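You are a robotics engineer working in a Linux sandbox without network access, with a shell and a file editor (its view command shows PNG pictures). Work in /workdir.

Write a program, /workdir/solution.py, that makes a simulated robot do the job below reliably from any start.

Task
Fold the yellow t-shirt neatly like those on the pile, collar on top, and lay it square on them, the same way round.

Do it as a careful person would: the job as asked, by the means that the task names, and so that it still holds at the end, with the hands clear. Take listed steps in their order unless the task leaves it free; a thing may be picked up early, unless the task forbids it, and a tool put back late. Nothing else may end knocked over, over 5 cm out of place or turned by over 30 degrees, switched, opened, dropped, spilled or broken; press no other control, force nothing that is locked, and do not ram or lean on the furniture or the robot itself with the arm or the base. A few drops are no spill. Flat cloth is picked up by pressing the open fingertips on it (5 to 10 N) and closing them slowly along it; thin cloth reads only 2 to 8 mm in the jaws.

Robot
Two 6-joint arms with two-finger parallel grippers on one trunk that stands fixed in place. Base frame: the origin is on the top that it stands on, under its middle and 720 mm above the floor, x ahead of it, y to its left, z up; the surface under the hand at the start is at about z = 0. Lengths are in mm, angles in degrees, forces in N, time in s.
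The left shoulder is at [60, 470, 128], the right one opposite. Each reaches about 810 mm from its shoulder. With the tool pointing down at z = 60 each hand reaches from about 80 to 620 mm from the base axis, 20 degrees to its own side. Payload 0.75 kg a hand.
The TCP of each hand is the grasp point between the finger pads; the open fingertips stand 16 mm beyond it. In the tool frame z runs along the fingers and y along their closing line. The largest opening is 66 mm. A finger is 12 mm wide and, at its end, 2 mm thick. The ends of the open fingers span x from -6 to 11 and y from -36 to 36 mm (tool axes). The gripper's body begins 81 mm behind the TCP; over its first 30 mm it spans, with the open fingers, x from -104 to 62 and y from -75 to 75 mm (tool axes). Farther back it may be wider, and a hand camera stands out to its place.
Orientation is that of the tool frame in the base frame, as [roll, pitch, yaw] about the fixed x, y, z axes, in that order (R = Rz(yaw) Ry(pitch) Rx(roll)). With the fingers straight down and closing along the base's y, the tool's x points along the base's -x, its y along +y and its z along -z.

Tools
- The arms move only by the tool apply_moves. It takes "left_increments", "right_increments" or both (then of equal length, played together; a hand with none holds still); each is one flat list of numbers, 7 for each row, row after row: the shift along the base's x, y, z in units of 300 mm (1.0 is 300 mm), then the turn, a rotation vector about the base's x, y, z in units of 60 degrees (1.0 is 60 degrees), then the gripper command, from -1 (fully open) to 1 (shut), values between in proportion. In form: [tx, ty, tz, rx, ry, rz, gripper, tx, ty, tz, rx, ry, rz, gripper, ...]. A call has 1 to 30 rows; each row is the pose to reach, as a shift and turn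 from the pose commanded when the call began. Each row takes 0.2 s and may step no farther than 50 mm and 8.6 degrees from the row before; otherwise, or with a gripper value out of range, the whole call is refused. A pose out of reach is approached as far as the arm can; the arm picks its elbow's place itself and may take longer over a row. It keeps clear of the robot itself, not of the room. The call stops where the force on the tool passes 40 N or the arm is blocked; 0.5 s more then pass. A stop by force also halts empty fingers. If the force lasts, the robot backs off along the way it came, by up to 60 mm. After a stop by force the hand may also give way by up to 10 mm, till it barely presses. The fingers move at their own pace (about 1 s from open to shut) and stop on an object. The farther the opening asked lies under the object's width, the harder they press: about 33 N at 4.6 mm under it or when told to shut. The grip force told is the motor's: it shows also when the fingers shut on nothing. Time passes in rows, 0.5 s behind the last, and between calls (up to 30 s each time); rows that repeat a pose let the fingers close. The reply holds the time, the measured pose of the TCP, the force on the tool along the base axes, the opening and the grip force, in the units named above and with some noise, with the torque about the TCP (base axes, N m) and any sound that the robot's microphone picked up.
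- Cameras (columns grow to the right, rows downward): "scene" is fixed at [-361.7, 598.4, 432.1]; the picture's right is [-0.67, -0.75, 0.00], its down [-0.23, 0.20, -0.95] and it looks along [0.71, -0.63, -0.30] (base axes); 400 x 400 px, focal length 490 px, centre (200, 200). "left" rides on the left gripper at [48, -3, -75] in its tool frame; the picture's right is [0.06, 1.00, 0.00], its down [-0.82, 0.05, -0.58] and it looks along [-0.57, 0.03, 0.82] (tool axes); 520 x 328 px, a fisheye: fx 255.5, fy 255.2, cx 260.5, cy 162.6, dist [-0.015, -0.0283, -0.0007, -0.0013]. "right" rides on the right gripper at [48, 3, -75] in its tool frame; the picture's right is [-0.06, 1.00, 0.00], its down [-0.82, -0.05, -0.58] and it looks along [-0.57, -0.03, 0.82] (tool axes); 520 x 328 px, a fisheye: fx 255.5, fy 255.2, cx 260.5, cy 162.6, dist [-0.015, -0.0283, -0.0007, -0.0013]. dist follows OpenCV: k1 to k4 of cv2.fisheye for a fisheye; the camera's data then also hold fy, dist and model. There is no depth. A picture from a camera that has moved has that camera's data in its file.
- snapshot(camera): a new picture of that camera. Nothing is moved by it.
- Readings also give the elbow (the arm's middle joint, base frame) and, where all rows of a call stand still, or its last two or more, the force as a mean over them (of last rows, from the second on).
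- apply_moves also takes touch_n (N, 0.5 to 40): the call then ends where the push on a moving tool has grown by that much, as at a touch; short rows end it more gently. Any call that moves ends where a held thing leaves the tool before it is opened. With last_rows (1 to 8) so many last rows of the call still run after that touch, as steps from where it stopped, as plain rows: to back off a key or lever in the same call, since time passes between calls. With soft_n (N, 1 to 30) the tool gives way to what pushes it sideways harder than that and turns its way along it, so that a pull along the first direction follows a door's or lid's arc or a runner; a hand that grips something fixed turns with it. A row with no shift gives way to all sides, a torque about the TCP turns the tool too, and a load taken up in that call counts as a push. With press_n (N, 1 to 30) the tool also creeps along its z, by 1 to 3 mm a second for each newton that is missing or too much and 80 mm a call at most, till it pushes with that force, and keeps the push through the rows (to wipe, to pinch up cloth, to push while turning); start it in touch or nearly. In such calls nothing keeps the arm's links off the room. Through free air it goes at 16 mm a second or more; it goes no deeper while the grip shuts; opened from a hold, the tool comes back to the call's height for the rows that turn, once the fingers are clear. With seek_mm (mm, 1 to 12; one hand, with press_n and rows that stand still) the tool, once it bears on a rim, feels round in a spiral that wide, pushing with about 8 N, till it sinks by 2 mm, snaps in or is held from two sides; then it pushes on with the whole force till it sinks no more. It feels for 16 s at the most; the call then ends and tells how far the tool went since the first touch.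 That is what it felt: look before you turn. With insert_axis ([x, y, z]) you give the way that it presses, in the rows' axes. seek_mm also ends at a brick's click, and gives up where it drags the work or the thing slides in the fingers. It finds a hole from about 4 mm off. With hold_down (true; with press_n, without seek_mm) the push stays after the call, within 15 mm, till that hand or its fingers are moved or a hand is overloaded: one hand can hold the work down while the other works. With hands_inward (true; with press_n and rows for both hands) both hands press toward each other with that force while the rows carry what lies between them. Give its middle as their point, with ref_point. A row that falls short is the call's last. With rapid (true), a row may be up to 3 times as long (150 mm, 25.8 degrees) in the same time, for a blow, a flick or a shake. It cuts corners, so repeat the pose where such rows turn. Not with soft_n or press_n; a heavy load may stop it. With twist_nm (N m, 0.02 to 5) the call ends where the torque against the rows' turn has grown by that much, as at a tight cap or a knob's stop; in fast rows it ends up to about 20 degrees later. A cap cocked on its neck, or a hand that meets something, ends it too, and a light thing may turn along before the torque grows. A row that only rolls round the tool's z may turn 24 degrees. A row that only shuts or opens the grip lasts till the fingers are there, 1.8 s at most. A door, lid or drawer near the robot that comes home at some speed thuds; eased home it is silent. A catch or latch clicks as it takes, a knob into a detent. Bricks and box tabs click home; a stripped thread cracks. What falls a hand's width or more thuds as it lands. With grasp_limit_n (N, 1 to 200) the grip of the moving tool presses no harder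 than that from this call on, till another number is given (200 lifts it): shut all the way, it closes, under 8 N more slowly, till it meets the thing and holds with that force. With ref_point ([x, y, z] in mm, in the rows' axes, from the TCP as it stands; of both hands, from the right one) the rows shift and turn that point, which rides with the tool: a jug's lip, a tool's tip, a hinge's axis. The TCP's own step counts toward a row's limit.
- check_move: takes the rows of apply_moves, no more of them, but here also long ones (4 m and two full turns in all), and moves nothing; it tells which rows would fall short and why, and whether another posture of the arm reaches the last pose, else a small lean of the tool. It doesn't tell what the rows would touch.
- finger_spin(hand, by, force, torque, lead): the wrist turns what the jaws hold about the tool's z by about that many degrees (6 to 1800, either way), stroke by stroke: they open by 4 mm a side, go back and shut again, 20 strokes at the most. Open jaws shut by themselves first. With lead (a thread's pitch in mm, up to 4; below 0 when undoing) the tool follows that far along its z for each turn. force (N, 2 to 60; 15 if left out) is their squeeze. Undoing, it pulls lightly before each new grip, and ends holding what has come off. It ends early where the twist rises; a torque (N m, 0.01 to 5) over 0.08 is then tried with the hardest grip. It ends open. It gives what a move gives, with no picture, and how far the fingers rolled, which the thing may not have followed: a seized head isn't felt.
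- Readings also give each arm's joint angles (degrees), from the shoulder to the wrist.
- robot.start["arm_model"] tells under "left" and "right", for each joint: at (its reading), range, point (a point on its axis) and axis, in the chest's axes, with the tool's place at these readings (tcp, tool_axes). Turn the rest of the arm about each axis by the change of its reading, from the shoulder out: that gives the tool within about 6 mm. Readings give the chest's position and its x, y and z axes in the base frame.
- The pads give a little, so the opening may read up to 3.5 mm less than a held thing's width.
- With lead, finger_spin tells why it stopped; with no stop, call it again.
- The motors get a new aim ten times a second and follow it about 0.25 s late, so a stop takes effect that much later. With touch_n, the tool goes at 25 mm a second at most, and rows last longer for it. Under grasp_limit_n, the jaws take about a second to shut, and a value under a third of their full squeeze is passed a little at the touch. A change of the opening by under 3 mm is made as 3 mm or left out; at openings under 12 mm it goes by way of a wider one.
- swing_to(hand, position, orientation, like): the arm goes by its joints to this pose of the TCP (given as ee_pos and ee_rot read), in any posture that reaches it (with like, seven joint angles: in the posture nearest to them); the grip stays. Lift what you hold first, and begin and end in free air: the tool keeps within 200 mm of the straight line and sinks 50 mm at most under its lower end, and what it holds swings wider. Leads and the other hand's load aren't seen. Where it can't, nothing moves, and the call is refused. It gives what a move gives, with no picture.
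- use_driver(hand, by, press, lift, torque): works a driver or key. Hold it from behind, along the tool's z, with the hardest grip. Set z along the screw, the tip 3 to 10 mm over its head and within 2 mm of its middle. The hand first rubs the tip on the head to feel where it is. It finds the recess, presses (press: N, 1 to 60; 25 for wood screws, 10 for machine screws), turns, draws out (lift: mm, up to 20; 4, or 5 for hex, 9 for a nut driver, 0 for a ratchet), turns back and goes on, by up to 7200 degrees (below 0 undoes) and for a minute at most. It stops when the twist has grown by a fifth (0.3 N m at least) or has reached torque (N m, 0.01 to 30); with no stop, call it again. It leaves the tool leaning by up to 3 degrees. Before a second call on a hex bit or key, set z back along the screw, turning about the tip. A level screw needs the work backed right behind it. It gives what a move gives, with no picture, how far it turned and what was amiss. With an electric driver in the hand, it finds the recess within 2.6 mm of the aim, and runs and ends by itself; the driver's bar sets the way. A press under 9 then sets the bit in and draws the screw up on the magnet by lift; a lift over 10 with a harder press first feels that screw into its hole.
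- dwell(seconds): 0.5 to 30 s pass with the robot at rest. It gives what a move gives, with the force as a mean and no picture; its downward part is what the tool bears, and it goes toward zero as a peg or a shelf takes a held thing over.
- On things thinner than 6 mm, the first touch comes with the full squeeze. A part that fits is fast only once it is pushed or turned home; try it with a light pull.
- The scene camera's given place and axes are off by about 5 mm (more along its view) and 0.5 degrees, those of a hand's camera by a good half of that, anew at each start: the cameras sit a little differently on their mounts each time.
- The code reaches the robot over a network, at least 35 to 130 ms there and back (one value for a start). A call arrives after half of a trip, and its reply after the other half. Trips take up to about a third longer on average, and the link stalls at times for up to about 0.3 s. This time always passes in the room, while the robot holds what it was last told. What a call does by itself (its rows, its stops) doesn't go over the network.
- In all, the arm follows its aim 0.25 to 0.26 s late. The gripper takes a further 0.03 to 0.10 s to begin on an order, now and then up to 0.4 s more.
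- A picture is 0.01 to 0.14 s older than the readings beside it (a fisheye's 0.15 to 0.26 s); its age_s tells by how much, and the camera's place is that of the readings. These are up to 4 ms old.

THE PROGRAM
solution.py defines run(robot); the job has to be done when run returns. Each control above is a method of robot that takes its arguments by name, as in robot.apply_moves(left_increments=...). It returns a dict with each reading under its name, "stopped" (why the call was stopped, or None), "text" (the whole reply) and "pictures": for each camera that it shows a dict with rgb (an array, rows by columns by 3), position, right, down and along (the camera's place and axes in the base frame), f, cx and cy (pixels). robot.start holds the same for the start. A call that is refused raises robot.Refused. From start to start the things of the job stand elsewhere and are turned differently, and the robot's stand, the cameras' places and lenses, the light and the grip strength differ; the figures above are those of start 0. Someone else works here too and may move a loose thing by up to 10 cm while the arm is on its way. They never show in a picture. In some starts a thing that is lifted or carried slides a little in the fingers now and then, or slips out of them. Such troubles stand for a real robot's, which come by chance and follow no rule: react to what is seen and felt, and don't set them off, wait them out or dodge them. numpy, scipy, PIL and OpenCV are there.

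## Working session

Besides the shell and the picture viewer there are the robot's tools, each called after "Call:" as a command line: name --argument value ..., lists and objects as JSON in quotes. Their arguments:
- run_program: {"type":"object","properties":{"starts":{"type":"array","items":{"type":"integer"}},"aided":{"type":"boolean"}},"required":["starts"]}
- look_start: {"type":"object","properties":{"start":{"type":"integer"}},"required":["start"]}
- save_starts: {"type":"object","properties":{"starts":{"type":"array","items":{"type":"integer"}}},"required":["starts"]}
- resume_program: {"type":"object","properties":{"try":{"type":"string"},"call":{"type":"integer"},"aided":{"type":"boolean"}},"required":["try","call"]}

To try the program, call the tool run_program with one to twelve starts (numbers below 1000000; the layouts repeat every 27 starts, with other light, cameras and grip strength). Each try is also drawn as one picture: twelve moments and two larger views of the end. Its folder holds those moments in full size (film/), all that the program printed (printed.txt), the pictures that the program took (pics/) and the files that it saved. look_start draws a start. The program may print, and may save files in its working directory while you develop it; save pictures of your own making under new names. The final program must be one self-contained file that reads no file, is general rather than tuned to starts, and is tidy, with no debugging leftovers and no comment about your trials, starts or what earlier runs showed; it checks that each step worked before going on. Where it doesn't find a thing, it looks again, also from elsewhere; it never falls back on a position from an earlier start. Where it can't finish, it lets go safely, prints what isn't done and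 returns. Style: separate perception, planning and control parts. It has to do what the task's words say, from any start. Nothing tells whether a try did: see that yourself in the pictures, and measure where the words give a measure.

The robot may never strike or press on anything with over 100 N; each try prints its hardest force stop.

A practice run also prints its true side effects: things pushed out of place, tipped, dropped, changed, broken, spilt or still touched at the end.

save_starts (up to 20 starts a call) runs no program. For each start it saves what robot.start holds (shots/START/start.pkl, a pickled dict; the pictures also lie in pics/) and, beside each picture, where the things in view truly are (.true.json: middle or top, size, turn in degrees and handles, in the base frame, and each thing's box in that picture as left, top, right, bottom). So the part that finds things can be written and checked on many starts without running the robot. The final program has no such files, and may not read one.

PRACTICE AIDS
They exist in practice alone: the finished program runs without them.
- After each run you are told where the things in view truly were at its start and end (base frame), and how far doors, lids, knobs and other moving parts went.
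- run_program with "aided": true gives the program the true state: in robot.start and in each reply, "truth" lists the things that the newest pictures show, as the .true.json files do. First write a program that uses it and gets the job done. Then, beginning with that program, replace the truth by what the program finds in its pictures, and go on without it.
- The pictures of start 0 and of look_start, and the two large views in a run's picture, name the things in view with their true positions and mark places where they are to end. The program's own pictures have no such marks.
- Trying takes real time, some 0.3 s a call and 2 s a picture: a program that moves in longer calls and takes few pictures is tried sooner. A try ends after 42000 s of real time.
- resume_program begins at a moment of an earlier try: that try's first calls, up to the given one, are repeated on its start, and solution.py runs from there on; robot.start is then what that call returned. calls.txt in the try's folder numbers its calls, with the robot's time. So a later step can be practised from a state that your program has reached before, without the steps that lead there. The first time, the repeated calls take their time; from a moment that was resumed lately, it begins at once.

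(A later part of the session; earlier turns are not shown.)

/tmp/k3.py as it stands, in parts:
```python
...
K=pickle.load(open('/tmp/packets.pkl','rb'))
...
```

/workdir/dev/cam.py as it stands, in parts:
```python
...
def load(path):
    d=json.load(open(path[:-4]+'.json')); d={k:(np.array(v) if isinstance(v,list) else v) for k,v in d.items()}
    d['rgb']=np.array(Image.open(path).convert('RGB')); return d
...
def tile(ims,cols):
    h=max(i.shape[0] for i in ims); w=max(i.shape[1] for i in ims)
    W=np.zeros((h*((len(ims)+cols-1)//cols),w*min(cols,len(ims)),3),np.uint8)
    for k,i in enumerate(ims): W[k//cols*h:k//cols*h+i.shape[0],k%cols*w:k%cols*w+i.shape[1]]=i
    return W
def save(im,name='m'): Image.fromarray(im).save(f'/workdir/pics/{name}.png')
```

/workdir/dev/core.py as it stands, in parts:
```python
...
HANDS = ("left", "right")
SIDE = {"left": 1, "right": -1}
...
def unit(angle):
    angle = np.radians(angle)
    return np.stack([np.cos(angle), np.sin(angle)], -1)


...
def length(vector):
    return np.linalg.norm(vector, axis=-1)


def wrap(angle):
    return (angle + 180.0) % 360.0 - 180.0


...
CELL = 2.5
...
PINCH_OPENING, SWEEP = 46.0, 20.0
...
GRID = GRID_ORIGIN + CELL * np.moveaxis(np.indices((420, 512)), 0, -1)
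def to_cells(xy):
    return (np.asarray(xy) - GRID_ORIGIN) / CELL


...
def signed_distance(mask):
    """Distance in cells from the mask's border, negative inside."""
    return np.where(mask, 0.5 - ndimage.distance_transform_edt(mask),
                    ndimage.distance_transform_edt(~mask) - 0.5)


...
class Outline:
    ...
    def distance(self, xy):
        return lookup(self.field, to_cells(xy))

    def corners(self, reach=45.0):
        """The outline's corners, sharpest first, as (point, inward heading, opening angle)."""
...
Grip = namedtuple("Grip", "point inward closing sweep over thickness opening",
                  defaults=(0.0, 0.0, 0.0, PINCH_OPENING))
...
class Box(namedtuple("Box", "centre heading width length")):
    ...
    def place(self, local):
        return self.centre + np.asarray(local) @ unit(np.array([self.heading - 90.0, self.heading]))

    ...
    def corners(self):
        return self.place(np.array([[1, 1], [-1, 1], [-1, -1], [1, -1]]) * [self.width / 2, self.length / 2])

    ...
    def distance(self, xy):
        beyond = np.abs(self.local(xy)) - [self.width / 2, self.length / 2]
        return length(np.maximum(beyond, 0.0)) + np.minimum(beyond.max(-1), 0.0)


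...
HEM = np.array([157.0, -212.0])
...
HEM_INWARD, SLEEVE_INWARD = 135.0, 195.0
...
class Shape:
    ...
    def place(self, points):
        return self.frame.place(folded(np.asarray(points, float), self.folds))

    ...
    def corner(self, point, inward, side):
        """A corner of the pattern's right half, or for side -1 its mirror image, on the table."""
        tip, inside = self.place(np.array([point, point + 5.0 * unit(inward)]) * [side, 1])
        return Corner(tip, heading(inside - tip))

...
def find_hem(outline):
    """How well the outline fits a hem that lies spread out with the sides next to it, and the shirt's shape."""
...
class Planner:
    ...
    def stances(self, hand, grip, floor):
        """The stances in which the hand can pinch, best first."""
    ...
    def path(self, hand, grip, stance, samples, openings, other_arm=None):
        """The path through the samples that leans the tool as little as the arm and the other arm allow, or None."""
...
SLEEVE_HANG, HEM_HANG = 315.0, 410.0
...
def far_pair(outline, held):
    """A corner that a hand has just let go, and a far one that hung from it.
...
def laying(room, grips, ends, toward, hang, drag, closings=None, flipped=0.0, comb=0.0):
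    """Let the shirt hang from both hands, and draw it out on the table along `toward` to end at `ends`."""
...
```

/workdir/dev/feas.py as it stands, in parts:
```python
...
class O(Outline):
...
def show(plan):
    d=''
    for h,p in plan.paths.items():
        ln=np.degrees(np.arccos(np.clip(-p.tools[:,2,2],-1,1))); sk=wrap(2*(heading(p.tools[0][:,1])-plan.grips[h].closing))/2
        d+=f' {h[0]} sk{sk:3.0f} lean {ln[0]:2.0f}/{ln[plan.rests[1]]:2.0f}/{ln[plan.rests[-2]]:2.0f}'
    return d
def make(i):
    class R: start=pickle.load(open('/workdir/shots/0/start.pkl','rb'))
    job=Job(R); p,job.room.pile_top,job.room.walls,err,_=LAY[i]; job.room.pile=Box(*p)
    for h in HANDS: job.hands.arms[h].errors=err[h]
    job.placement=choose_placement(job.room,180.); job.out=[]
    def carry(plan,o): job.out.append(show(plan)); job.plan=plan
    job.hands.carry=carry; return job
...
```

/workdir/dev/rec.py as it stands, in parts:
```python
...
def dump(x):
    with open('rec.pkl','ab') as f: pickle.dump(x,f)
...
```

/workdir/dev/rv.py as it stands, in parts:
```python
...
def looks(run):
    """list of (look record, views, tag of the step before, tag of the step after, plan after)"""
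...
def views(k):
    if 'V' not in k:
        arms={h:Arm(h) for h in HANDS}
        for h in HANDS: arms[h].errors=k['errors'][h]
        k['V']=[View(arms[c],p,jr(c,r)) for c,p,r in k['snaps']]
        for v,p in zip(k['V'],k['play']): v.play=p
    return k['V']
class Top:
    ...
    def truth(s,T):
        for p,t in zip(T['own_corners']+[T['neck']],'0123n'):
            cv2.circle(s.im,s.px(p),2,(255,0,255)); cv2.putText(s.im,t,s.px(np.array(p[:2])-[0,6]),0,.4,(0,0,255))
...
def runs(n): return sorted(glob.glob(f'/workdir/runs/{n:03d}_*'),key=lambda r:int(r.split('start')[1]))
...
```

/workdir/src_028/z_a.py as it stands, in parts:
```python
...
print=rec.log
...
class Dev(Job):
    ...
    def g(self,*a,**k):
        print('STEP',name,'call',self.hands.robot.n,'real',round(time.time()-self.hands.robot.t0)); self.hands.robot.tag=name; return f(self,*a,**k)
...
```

View /workdir/pics/a.png

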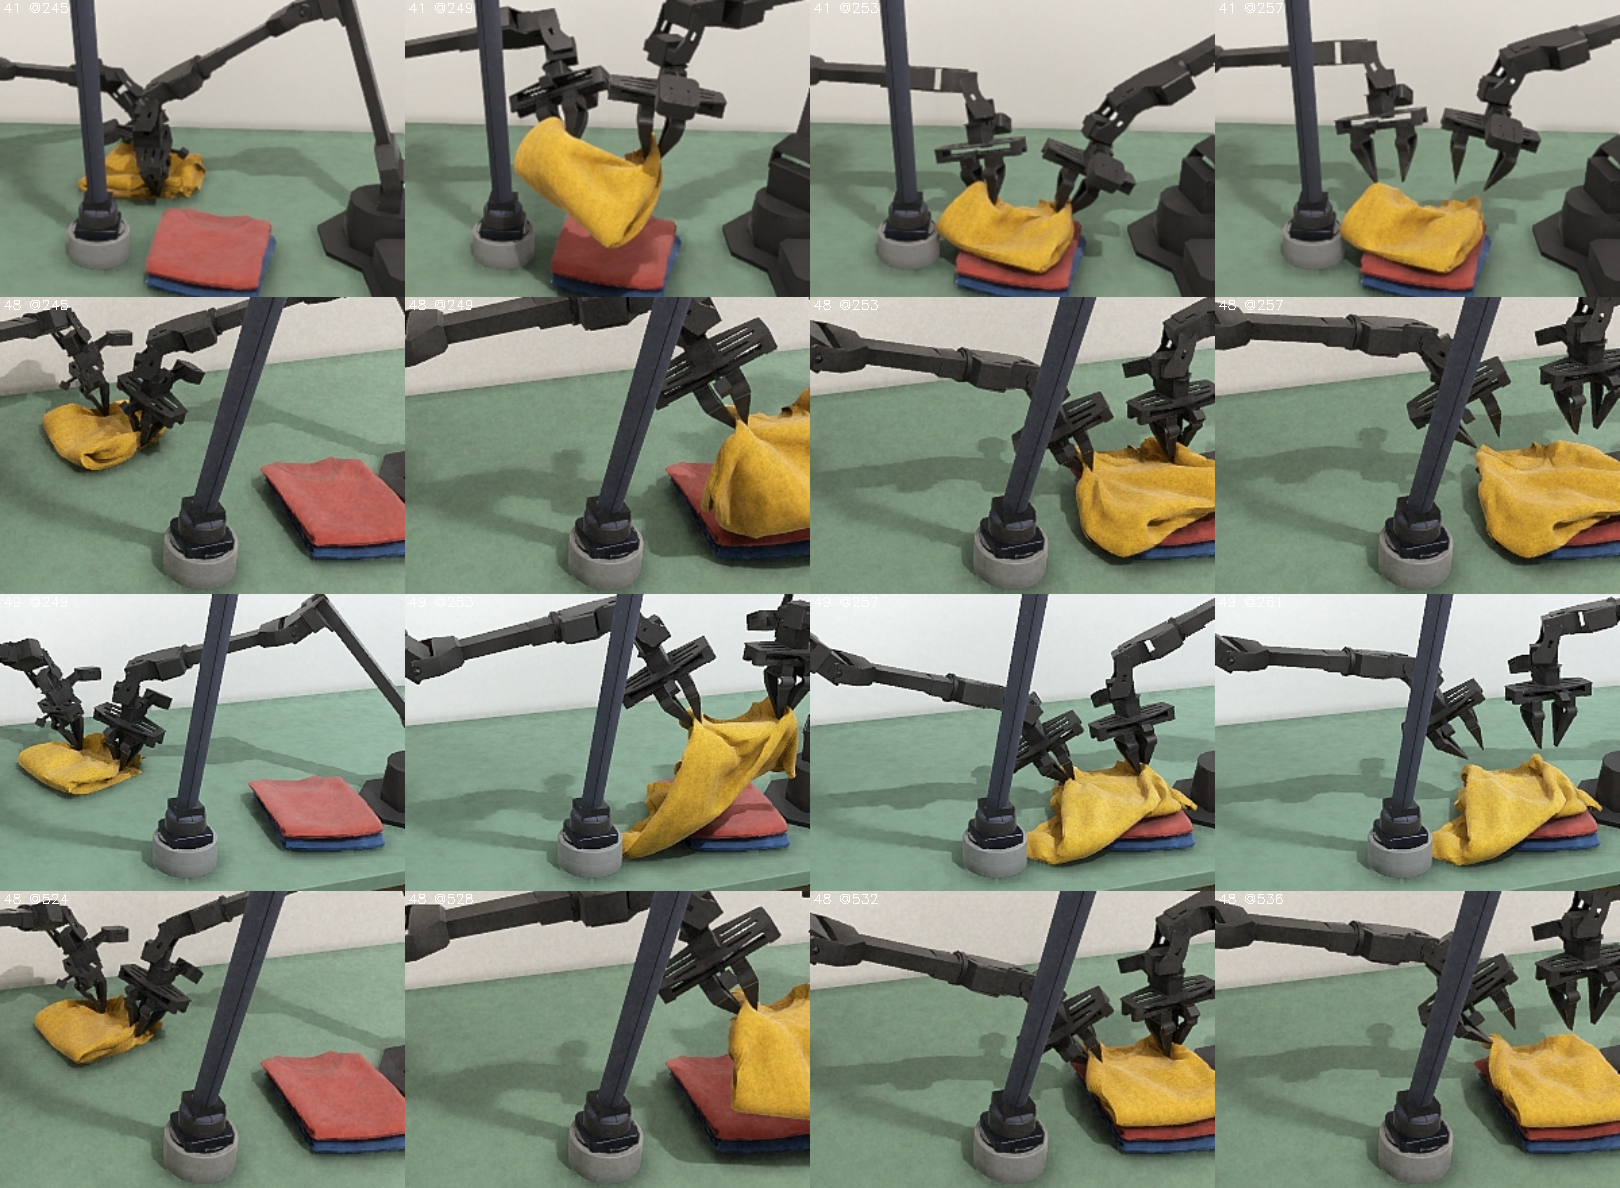

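```bash
cd /workdir; cat > /tmp/c0.py <<'E'
import sys,pickle; sys.path.insert(0,'/workdir/dev')
from rv import *
from multiprocessing import Pool
def one(r):
    out=[]
    try: K=looks(r)
    except Exception as e: return out
    last=None
    for i,k in enumerate(K):
        if last is not None and k.get('truth') and 'points' in k and k['before'] in('drag','lay_by_ends','lay_by_hem'):
            try:
                t=Top(views(k),k['height'],x=(60,680),y=(-230,470),res=2.)
                out.append(dict(name=f"{int(r.split('/')[-1][:3])}/{r.split('start')[1]}#{i}",tag=last['tag'],held=[p[0][-1,:2] for p in last['paths'].values()],points=k['points'],truth=k['truth'],prev=K[i-1]['truth'],grips=[g[0] for g in last.get('grips',{}).values()],im=t.im,pile=k.get('pile'),top=k.get('top'),walls=k.get('walls'),errors=k['errors'],next=[(e['tag'],[p[0][0,:2] for p in e['paths'].values()]) for e in k['plans']]))
            except Exception as e: pass
        last=k['plans'][-1] if k['plans'] else None
    return out
if __name__=='__main__':
    R=[r for n in map(int,sys.argv[1:]) for r in runs(n)]
    with Pool(2) as P: S=sum(P.map(one,R,1),[])
    pickle.dump(S,open('/tmp/states.pkl','wb'))
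    from collections import Counter
    print(Counter((s['name'].split('/')[0],s['tag']) for s in S))
E
ls runs | cut -c1-3 | uniq -c | tr '\n' ' '; time python3 /tmp/c0.py $(seq 10 28)
```

```text
      1 002       1 004       1 005       1 006       1 007       1 008       1 009       1 010       4 011      12 012      12 013       1 014       1 015      12 016      12 017      12 018      12 019      12 020       1 021       1 022       1 023      12 024      12 025      12 026      12 027      12 028 Counter({('28', 'lay_by_ends'): 67, ('17', 'drag'): 52, ('18', 'lay_by_ends'): 51, ('28', 'drag'): 46, ('17', 'lay_by_ends'): 34, ('18', 'lay_by_hem'): 27, ('18', 'drag'): 23, ('28', 'lay_by_hem'): 21, ('19', 'lay_by_ends'): 17, ('20', 'drag'): 15, ('24', 'lay_by_ends'): 15, ('19', 'drag'): 14, ('24', 'drag'): 13, ('26', 'lay_by_ends'): 13, ('27', 'lay_by_hem'): 13, ('24', 'lay_by_hem'): 12, ('25', 'drag'): 12, ('25', 'lay_by_ends'): 12, ('25', 'lay_by_hem'): 12, ('26', 'drag'): 12, ('27', 'drag'): 12, ('27', 'lay_by_ends'): 12, ('20', 'lay_by_ends'): 11, ('20', 'lay_by_hem'): 11, ('26', 'lay_by_hem'): 11, ('19', 'lay_by_hem'): 10})
real	1m30.316s
user	2m46.632s
sys	0m8.467s
```

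```bash
cd /workdir; cat > /tmp/c1.py <<'E'
import sys,pickle; sys.path.insert(0,'/workdir/dev')
from core import *
from cam import tile,save
np.set_printoptions(precision=0,suppress=True,linewidth=200)
S=pickle.load(open('/tmp/states.pkl','rb'))
class O(Outline):
    def __init__(s,pts):
        m=np.zeros((420,512),np.uint8); cv2.fillPoly(m,[(to_cells(pts)[:,::-1]*16).astype(np.int32)],1,shift=4)
        s.mask=m>0; s.field=CELL*signed_distance(s.mask); s.points=pts; s.centre=GRID[s.mask].mean(0); s.area=s.mask.sum()*CELL**2
def T(s,key='truth'): return np.array(s[key]['own_corners']+[s[key]['neck']])[:,:2]
def what(s,p,r=32,key='truth'):
    d=length(T(s,key)-p); return ''.join('0123n'[i] for i in np.argsort(d) if d[i]<(r if i<4 else 75)) or '-'
px=lambda p:(int(round((470-p[1])/2)),int(round((680-p[0])/2)))
def pic(s,marks=(),txt='',f=.72):
    im=s['im'].copy()
    for p,t in zip(T(s),'0123n'): cv2.circle(im,px(p),2,(255,0,255)); cv2.putText(im,t,px(p-[0,6]),0,.5,(0,0,255))
    for p,c in marks: cv2.circle(im,px(p),9,c,2)
    im=cv2.resize(im,None,fx=f,fy=f,interpolation=cv2.INTER_AREA); cv2.putText(im,s['name']+' '+txt,(2,11),0,.4,(255,255,255)); return im
if __name__=='__main__':
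    for s in S:
        if s['tag']=='drag' and int(s['name'][:2])>=19:
            o=O(s['points']); a=what(s,s['held'][0],40); p=far_pair(o,s['held'])
            if a[0] in '23':
                C=[c for c in o.corners() if length(c.point-s['held'][0])>370]
                print(s['name'].ljust(9),a.ljust(3),'->',p and what(s,p[1].point).ljust(3),' '.join(f"[{what(s,c.point)} a{c.angle:.0f} d{length(c.point-s['held'][0]):.0f} x{c.point[0]:.0f}]" for c in sorted(C,key=lambda c:-c.point[0])))
E
python3 /tmp/c1.py > /tmp/o.txt; wc -l /tmp/o.txt; awk '{print $4}' /tmp/o.txt | sort | uniq -c; grep -v -- "-> 2  " /tmp/o.txt; grep -- "-> 2  " /tmp/o.txt | sed 's/.*\[2 a\([0-9]*\) d\([0-9]*\).*/\1\/\2/' | sort -n | tr '\n' ' '
```

```text
90 /tmp/o.txt
     40 -
      1 0
      2 1
     44 2
      2 3
      1 None
19/0#1    3   -> -   [- a95 d435 x370] [1 a108 d415 x208]
19/1#1    3   -> 1   [1 a109 d435 x225]
19/2#1    3   -> -   [- a105 d404 x403] [- a124 d439 x311] [1 a108 d445 x220]
19/3#1    3   -> -   [- a98 d446 x366] [1 a123 d406 x219] [- a139 d445 x215]
19/4#1    3   -> -   [- a100 d403 x403] [1 a115 d444 x213]
19/10#1   3   -> -   [- a101 d439 x337] [1 a126 d406 x228] [- a120 d453 x225]
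19/15#1   3   -> -   [- a102 d448 x350] [1 a118 d380 x255] [- a111 d428 x248]
19/15#4   3   -> -   [- a108 d415 x393] [2 a108 d486 x202]
19/17#1   3   -> -   [- a77 d446 x320] [1 a96 d407 x220]
19/22#1   3   -> -   [- a87 d450 x303] [1 a105 d372 x252] [- a113 d433 x242]
20/0#1    3   -> -   [- a97 d438 x359] [1 a100 d424 x202]
20/1#1    3   -> -   [- a90 d441 x339] [- a126 d373 x248] [- a125 d437 x243]
20/2#1    3   -> -   [- a71 d452 x304] [- a114 d435 x225]
24/7#1    3   -> -   [- a95 d400 x417] [1 a116 d433 x228]
24/8#1    3   -> -   [- a87 d446 x284] [- a95 d437 x205]
24/11#1   3   -> 1   [1 a104 d389 x223]
24/13#1   3   -> -   [- a100 d452 x351] [2 a114 d439 x312] [- a133 d420 x263] [1 a98 d384 x234]
24/16#1   3   -> -   [- a95 d451 x315] [1 a118 d391 x232] [- a102 d457 x213]
24/18#1   3   -> -   [- a100 d429 x349] [1 a118 d424 x210]
24/18#4   2   -> 0   [0 a100 d496 x232]
24/19#1   3   -> -   [- a79 d442 x291] [- a98 d426 x232]
25/0#1    3   -> -   [- a138 d403 x361] [1 a113 d415 x212]
25/2#1    3   -> -   [- a99 d388 x416] [1 a105 d448 x205]
25/3#1    3   -> -   [- a96 d451 x345] [- a119 d430 x248] [1 a111 d370 x246]
25/10#1   3   -> -   [- a98 d455 x316] [- a90 d435 x218]
25/25#1   3   -> -   [- a92 d436 x336] [- a126 d436 x247]
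26/0#1    3   -> -   [- a105 d428 x351] [1 a106 d403 x213]
26/4#1    3   -> -   [- a90 d436 x344] [1 a113 d375 x253] [- a109 d430 x240]
26/6#1    3   -> -   [- a97 d423 x325] [- a126 d426 x256] [1 a104 d379 x234]
26/11#1   3   -> -   [- a97 d439 x300] [- a111 d425 x240]
26/13#1   3   -> -   [- a124 d372 x411] [- a139 d420 x334] [1 a101 d454 x215]
26/26#1   3   -> -   [- a85 d445 x277] [- a86 d432 x218]
27/0#1    3   -> -   [- a98 d403 x376] [1 a110 d425 x208]
27/7#1    3   -> -   [- a100 d436 x340] [1 a115 d392 x233] [- a116 d437 x232]
27/22#1   3   -> -   [- a95 d448 x342] [2 a120 d439 x298] [- a110 d429 x232]
28/29#1   3   -> -   [- a136 d429 x368] [1 a110 d453 x215]
28/29#5   3   -> -   [- a95 d452 x357] [- a94 d420 x242]
28/35#1   3   -> -   [- a91 d439 x314] [1 a134 d376 x252] [- a93 d436 x228]
28/37#1   3   -> -   [- a133 d434 x335] [1 a98 d460 x218]
28/37#10  3   -> -   [- a137 d404 x387] [1 a109 d465 x232]
28/37#14  2   -> 3   [3 a93 d451 x290] [- a135 d433 x215]
28/38#2   2   -> 3   [3 a78 d408 x313]
28/38#5   3   -> -   [- a129 d386 x397] [1 a99 d477 x225]
28/40#1   3   -> -   [- a96 d390 x406] [- a136 d428 x292] [1 a106 d421 x219]
28/41#17  2   -> -   [- a118 d420 x345] [0 a65 d486 x150]
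28/42#10  2   -> None [0 a95 d371 x354]
70/448 76/447 77/446 79/443 86/429 88/454 90/470 93/462 95/431 100/450 100/472 101/445 102/454 103/467 104/462 104/466 104/469 104/476 105/445 105/454 105/455 105/463 107/399 108/472 109/471 110/438 110/442 110/444 110/450 111/459 112/448 114/427 114/432 114/440 115/429 115/437 115/450 116/431 117/439 118/431 120/421 120/428 130/409 130/419 
```

```bash
cd /workdir; cat > /tmp/c2.py <<'E'
import sys; sys.path.insert(0,'/tmp')
from c1 import *
N={s['name']:s for s in S}; R=[]
for s in S:
    if s['tag']=='drag' and int(s['name'][:2])>=18 and s['next'] and s['next'][-1][0]=='lay_by_ends' and what(s,s['held'][0],40)[0] in '23':
        a,b=s['name'].split('#'); n=N.get(f'{a}#{int(b)+1}')
        if not n: continue
        o=O(s['points']); g=s['next'][-1][1][1]; c=min(o.corners(),key=lambda c:length(c.point-g)); t=T(n)
        ok=abs(t[0,0]-t[1,0])<70 and abs(t[0,1]-t[1,1])>250 and t[:2,0].max()<400
        R.append((c.angle,s['name'],ok,what(s,c.point),length(c.point-s['held'][0]),s,c,n))
R.sort(key=lambda r:r[0])
print(' '.join(f"{r[0]:.0f}{r[3]}{'' if r[2] else '!!('+r[1]+')'}" for r in R))
ims=[]
for r in R:
    if not r[2] or r[0]>122: ims+=[pic(r[5],[(r[6].point,(255,255,255))],f'{r[0]:.0f} {r[2]}',.58),pic(r[7],f=.58)]
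save(tile(ims,8),'a')
E
python3 /tmp/c2.py
```

```text
562 682!!(18/4#4) 702 701!!(18/1#8) 71- 762 77- 772 783 79- 792 80- 85- 862 87- 87- 880!!(18/5#9) 882 90- 902 90- 91- 92- 920!!(18/21#4) 933 932 931!!(18/1#6) 95- 95- 95- 952 95-!!(28/29#5) 952 95- 96- 96- 972 97- 972 97- 97- 98- 98- 98- 98- 99- 100- 100- 1002 100- 1002 1002 100- 1000!!(24/18#4) 101- 1012 102- 1022 1032 1042 1041!!(24/11#1) 1042 1042 1042 1052 1052 1052 105- 105- 1062 1072 1082 108-!!(19/15#4) 108- 1092 1091!!(18/5#1) 1091!!(19/1#1) 1101!!(18/5#3) 1102 1102 1102 1102 1112 1111!!(18/10#4) 1122 113-!!(18/5#5) 1142 1142 1142 1152 1152 1152 1162 1172 118-!!(18/10#1) 1182 1202 1202 122-!!(18/4#1) 1222!!(18/3#1) 129-!!(28/38#5) 1302 1302 133-!!(28/37#1) 136-!!(28/29#1) 137-!!(28/37#10) 138-!!(25/0#1) 139-!!(26/13#1)
```

View /workdir/pics/a.png

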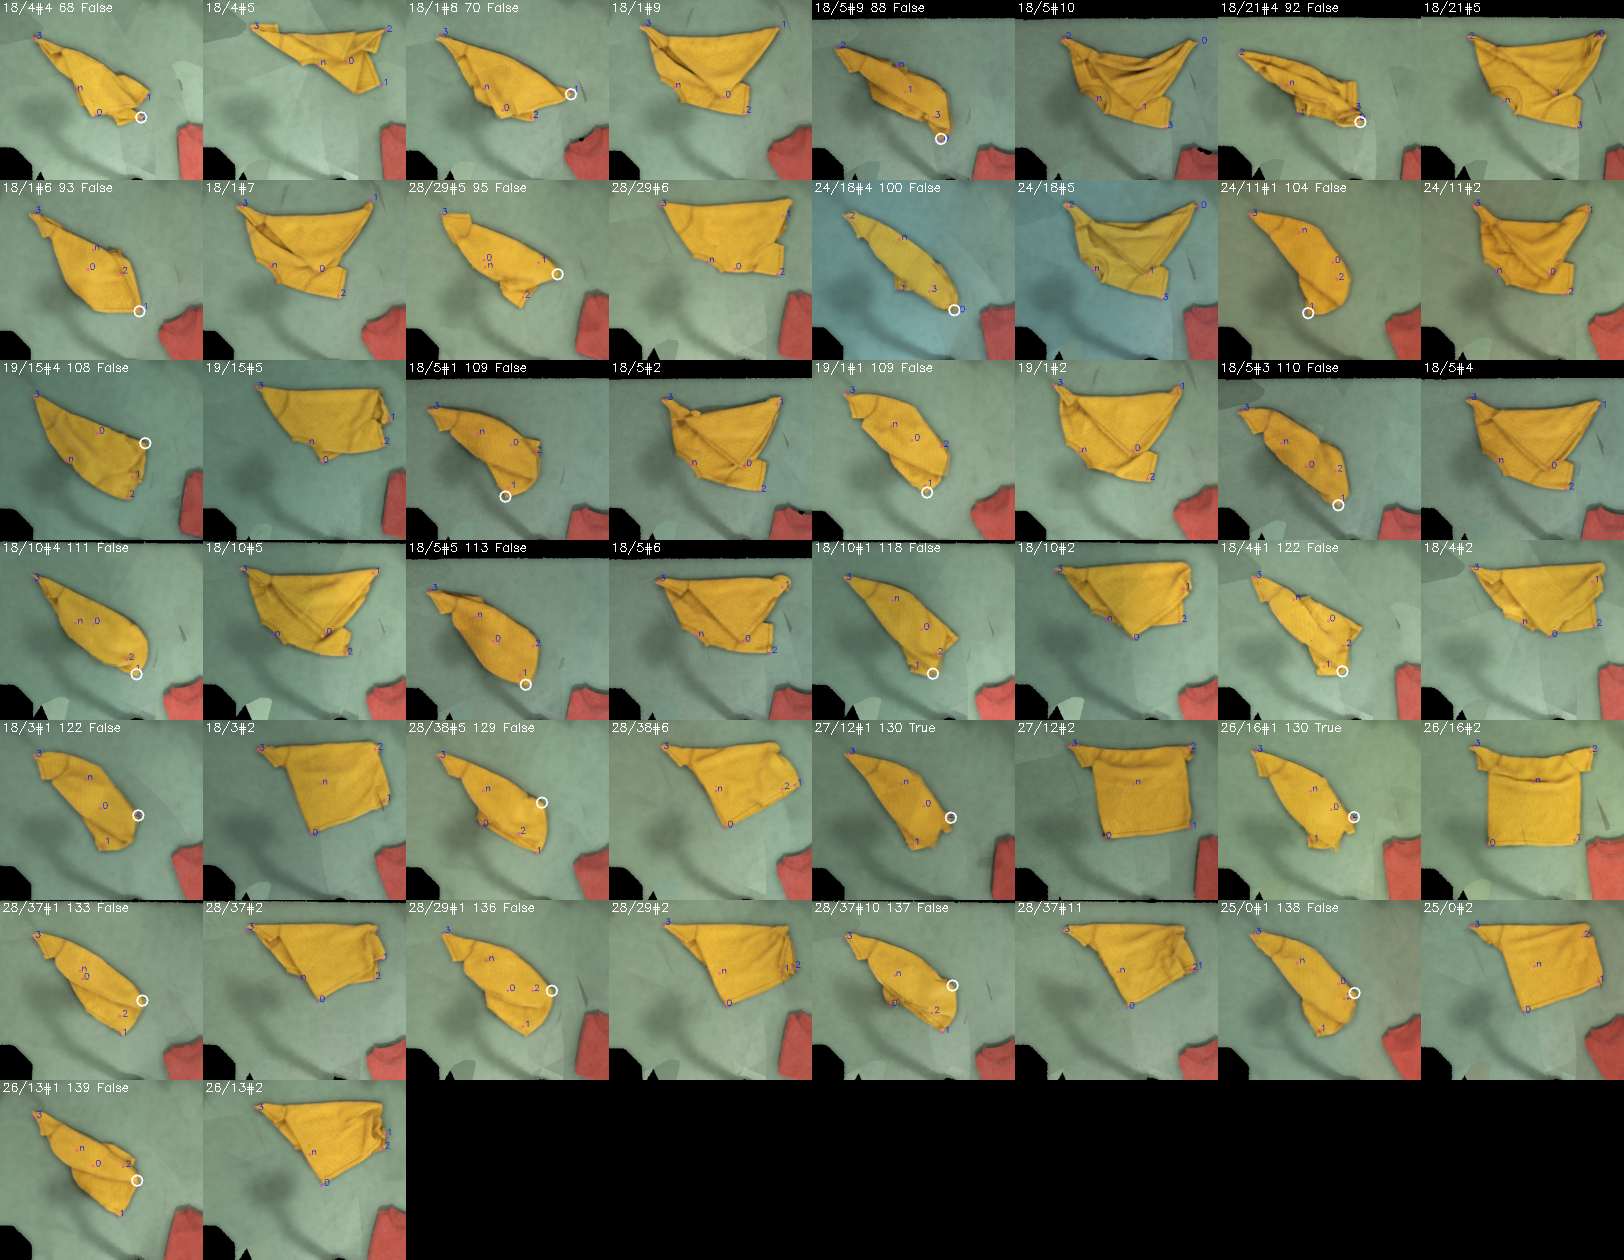

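```bash
cd /workdir; cat > /tmp/c3.py <<'E'
import sys; sys.path.insert(0,'/workdir/dev')
from feas import *
def hem_plan(job,corners,axis,gap=280.):
    frame=job.placement.frame
    grips={h:Grip(c+14*unit(axis+s*45.),axis+s*45.,axis+s*45.,SWEEP,axis) for h,(c,s) in zip(HANDS,corners)}
    ends={h:frame.place([SIDE[h]*gap/2,HEM[1]+25.]) for h in HANDS}; t=time.time()
    for drag in(70.,45.,20.,-10.):
        try: return show(job.hands.planner.carry(grips,laying(job.room,grips,ends,frame.heading+180.,HEM_HANG-10.,drag,flipped=1.)))+f' drag {drag} {time.time()-t:.0f}s'
        except Unreachable: pass
    n={h:len(job.hands.planner.stances(h,g,0.)) for h,g in grips.items()}
    return f' UNREACHABLE {n} {time.time()-t:.0f}s'
if __name__=='__main__':
  for i in(10,14,2):
    job=make(i); f=job.placement.frame
    far,near=(f.place(HEM),1),(f.place(HEM*[-1,1]),-1)
    print(i,'same   ',hem_plan(job,[far,near],f.heading)); print(i,'crossed',hem_plan(job,[near,far],f.heading))
    print(i,'radial ',hem_plan(job,[(np.array([330.,-90]),-1),(np.array([600.,-115]),1)],88.))
E
python3 /tmp/c3.py
```

```text
10 same     l sk 60 lean 42/18/35 r sk  0 lean  0/90/ 0 drag 70.0 0s
10 crossed  l sk-10 lean 42/15/35 r sk-40 lean 35/90/ 0 drag 70.0 1s
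10 radial   l sk  0 lean 14/15/35 r sk-20 lean 21/90/ 0 drag 70.0 2s
14 same     UNREACHABLE {'left': 0, 'right': 371} 0s
14 crossed  l sk-10 lean 28/25/50 r sk-20 lean  0/95/ 0 drag 70.0 2s
14 radial   UNREACHABLE {'left': 123, 'right': 0} 0s
2 same     UNREACHABLE {'left': 0, 'right': 414} 0s
2 crossed  UNREACHABLE {'left': 18, 'right': 19} 6s
2 radial   l sk  0 lean 14/15/40 r sk-20 lean 21/80/ 0 drag 70.0 2s
```

```bash
cd /workdir; cat > /tmp/c4.py <<'E'
import sys; sys.path.insert(0,'/tmp')
from c1 import *
def hems(o,held):
    C=o.corners(); out=[]
    for h in held:
        a=min(C,key=lambda c:length(c.point-h))
        for c in C:
            d=length(c.point-a.point)
            if 235<d<345 and length(c.point-np.array(held)).min()>150:
                g=o.distance(np.linspace(a.point,c.point,17)[2:-2]); out.append((a,c,d,g.max(),g.min()))
    return out
if __name__=='__main__':
  ims=[]
  for s in S:
    if s['tag']=='lay_by_ends' and int(s['name'][:2])>=int(sys.argv[1]):
        o=O(s['points']); m,sh=find_hem(o); hl=[what(s,h,40) for h in s['held']]
        fh=sh and [what(s,sh.corner(HEM,HEM_INWARD,k).point,45) for k in(-1,1)]
        if m<7 and abs(wrap(sh.frame.heading))<30 and sorted(fh)==['0','1']: continue
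        p=far_pair(o,s['held']); H=[h for h in hems(o,s['held']) if h[3]<22 and h[4]>-25]
        print(s['name'].ljust(9),'/'.join(hl).ljust(6),f'fh{min(m,99):.0f}',fh if m<10 else '','fp',p and [what(s,c.point) for c in p],*[f"[{what(s,a.point)}{what(s,c.point,40)} d{d:.0f} {g:.0f}/{n:.0f} a{a.angle:.0f}/{c.angle:.0f}]" for a,c,d,g,n in H])
        ims.append(pic(s,[(c.point,(255,255,255)) for c in p or []]+[(h[1].point,(255,0,0)) for h in H],f'{m:.0f}',.52))
  save(tile(ims[:81],9),'a')
E
python3 /tmp/c4.py 19 | tr -d "'"
```

```text
19/1#2    3/1    fh11  fp [3, 2]
19/5#2    3/2    fh4 [-, 1] fp [3, 1] [3n d268 21/1 a50/137]
19/15#2   3/-    fh4 [0, -] fp [2, 0]
19/15#3   0/2    fh13  fp [2, 3]
19/15#5   3/-    fh14  fp [3, 2]
19/21#2   -/2    fh99  fp [2, 3]
19/21#3   3/2    fh20  fp [2, 0] [21 d246 10/-17 a55/87]
19/21#5   -/-    fh13  fp [-, 3] [-- d274 19/-24 a89/130]
20/4#2    3/2    fh5 [-, 1] fp [3, 1]
24/11#2   3/1    fh13  fp [3, 2]
24/14#2   3/2    fh4 [0, -] fp [2, 0]
24/18#5   2/0    fh15  fp [2, 3] [2n d298 6/-25 a41/134]
26/2#2    3/2    fh3 [0, -] fp [2, 0]
26/13#2   3/-    fh8 [0, -] fp [3, 0]
26/13#3   3/0    fh6 [1, 0] fp [3, 1] [01 d291 9/-5 a64/97]
28/28#9   n/1    fh23  fp [n, 0] [10 d251 1/-9 a79/106]
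28/28#10  n/0    fh31  fp [0, 2] [01 d296 -2/-13 a67/89]
28/28#11  2/0    fh99  fp [0, n] [0- d307 -7/-15 a47/97]
28/28#13  n/0    fh22  fp [0, 2] [0- d282 7/-4 a58/94]
28/28#14  2/0    fh99  fp [0, n] [01 d291 5/-4 a47/104]
28/28#15  n/0    fh99  fp [0, 1] [01 d301 -8/-19 a64/102]
28/29#2   3/-    fh6 [0, -] fp [3, 0]
28/29#6   3/1    fh18  fp [3, 2] [-2 d258 18/-6 a67/97]
28/29#16  -/0    fh25  fp [-, 3]
28/29#17  -/3    fh18  fp [-, 0]
28/31#9   n/-    fh99  fp [-, 3] [n3 d278 -13/-22 a80/107]
28/31#10  3/-    fh12  fp [3, 2] [3n d279 2/-9 a43/131]
28/35#8   n/1    fh8 [0, 1] fp [1, 3] [n3 d302 5/-24 a70/100] [10 d308 -6/-10 a93/98]
28/35#9   3/1    fh11  fp [3, 2]
28/35#16  n/1    fh15  fp [1, 3] [n3 d306 4/-21 a52/97] [10 d269 2/-19 a82/103]
28/37#2   3/-    fh10  fp [3, 2]
28/37#3   3/2    fh99  fp [3, 0]
28/37#4   3/0    fh2 [1, 0] fp [3, 1] [01 d296 3/-2 a79/100]
28/37#6   n/0    fh23  fp [0, 2] [01 d241 -2/-7 a84/97]
28/37#7   2/0    fh10 [3, 0] fp [2, 3]
28/37#11  3/-    fh10 [0, 1] fp [3, 12]
28/37#12  3/12   fh14  fp [3, 0] [120 d305 -7/-18 a85/100]
28/37#13  3/0    fh2 [1, 0] fp [0, 2] [3n d289 9/-24 a55/131] [01 d300 3/-2 a83/97]
28/38#13  n/-    fh19  fp [n, -]
28/38#14  n/-    fh99  fp [-, 2]
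28/38#15  2/-    fh20  fp [-, n]
28/40#9   n/1    fh18  fp [1, 3] [10 d301 -3/-11 a68/96]
28/40#10  3/1    fh13  fp [3, 2]
28/41#10  n/1    fh13  fp [n, 0] [10 d282 2/-9 a67/97]
28/41#11  n/0    fh11  fp [0, 2] [01 d293 4/-5 a69/92]
28/41#12  2/0    fh15  fp [2, 3]
28/41#14  n/01   fh21  fp [01, 3]
28/41#15  3/0    fh9 [3, n] fp [0, n]
28/41#16  n/0    fh39  fp [0, 2] [01 d270 -2/-6 a65/101]
28/42#13  1/-    fh12  fp [-, 0] [10 d280 -4/-10 a72/105]
28/42#14  0/-    fh36  fp [-, 1] [01 d269 1/-5 a68/70]
28/42#15  1/-    fh99  fp [-, 0] [-0 d329 16/-18 a98/92]
28/42#18  0/2    fh12  fp [2, 3]
28/43#9   n/1    fh20  fp [1, 3] [10 d308 -5/-10 a73/94]
28/43#10  3/1    fh14  fp [3, 2]
28/48#9   n/1    fh17  fp [1, 3] [10 d303 -4/-16 a82/94]
28/48#10  3/1    fh15  fp [3, 2] [3n d269 8/-24 a64/139]
28/49#9   n/1    fh17  fp [n, 0] [10 d301 -5/-11 a69/101]
28/49#10  n/0    fh13  fp [0, 2] [01 d276 -2/-10 a71/101]
28/49#11  2/0    fh15  fp [2, 3]
28/49#13  n/-    fh12  fp [n, 0] [n3 d311 8/-18 a57/102]
28/49#14  n/0    fh17  fp [0, -] [01 d290 1/-7 a52/93]
28/49#15  -/0    fh99  fp [-, 1] [01 d295 -4/-16 a67/100]
```

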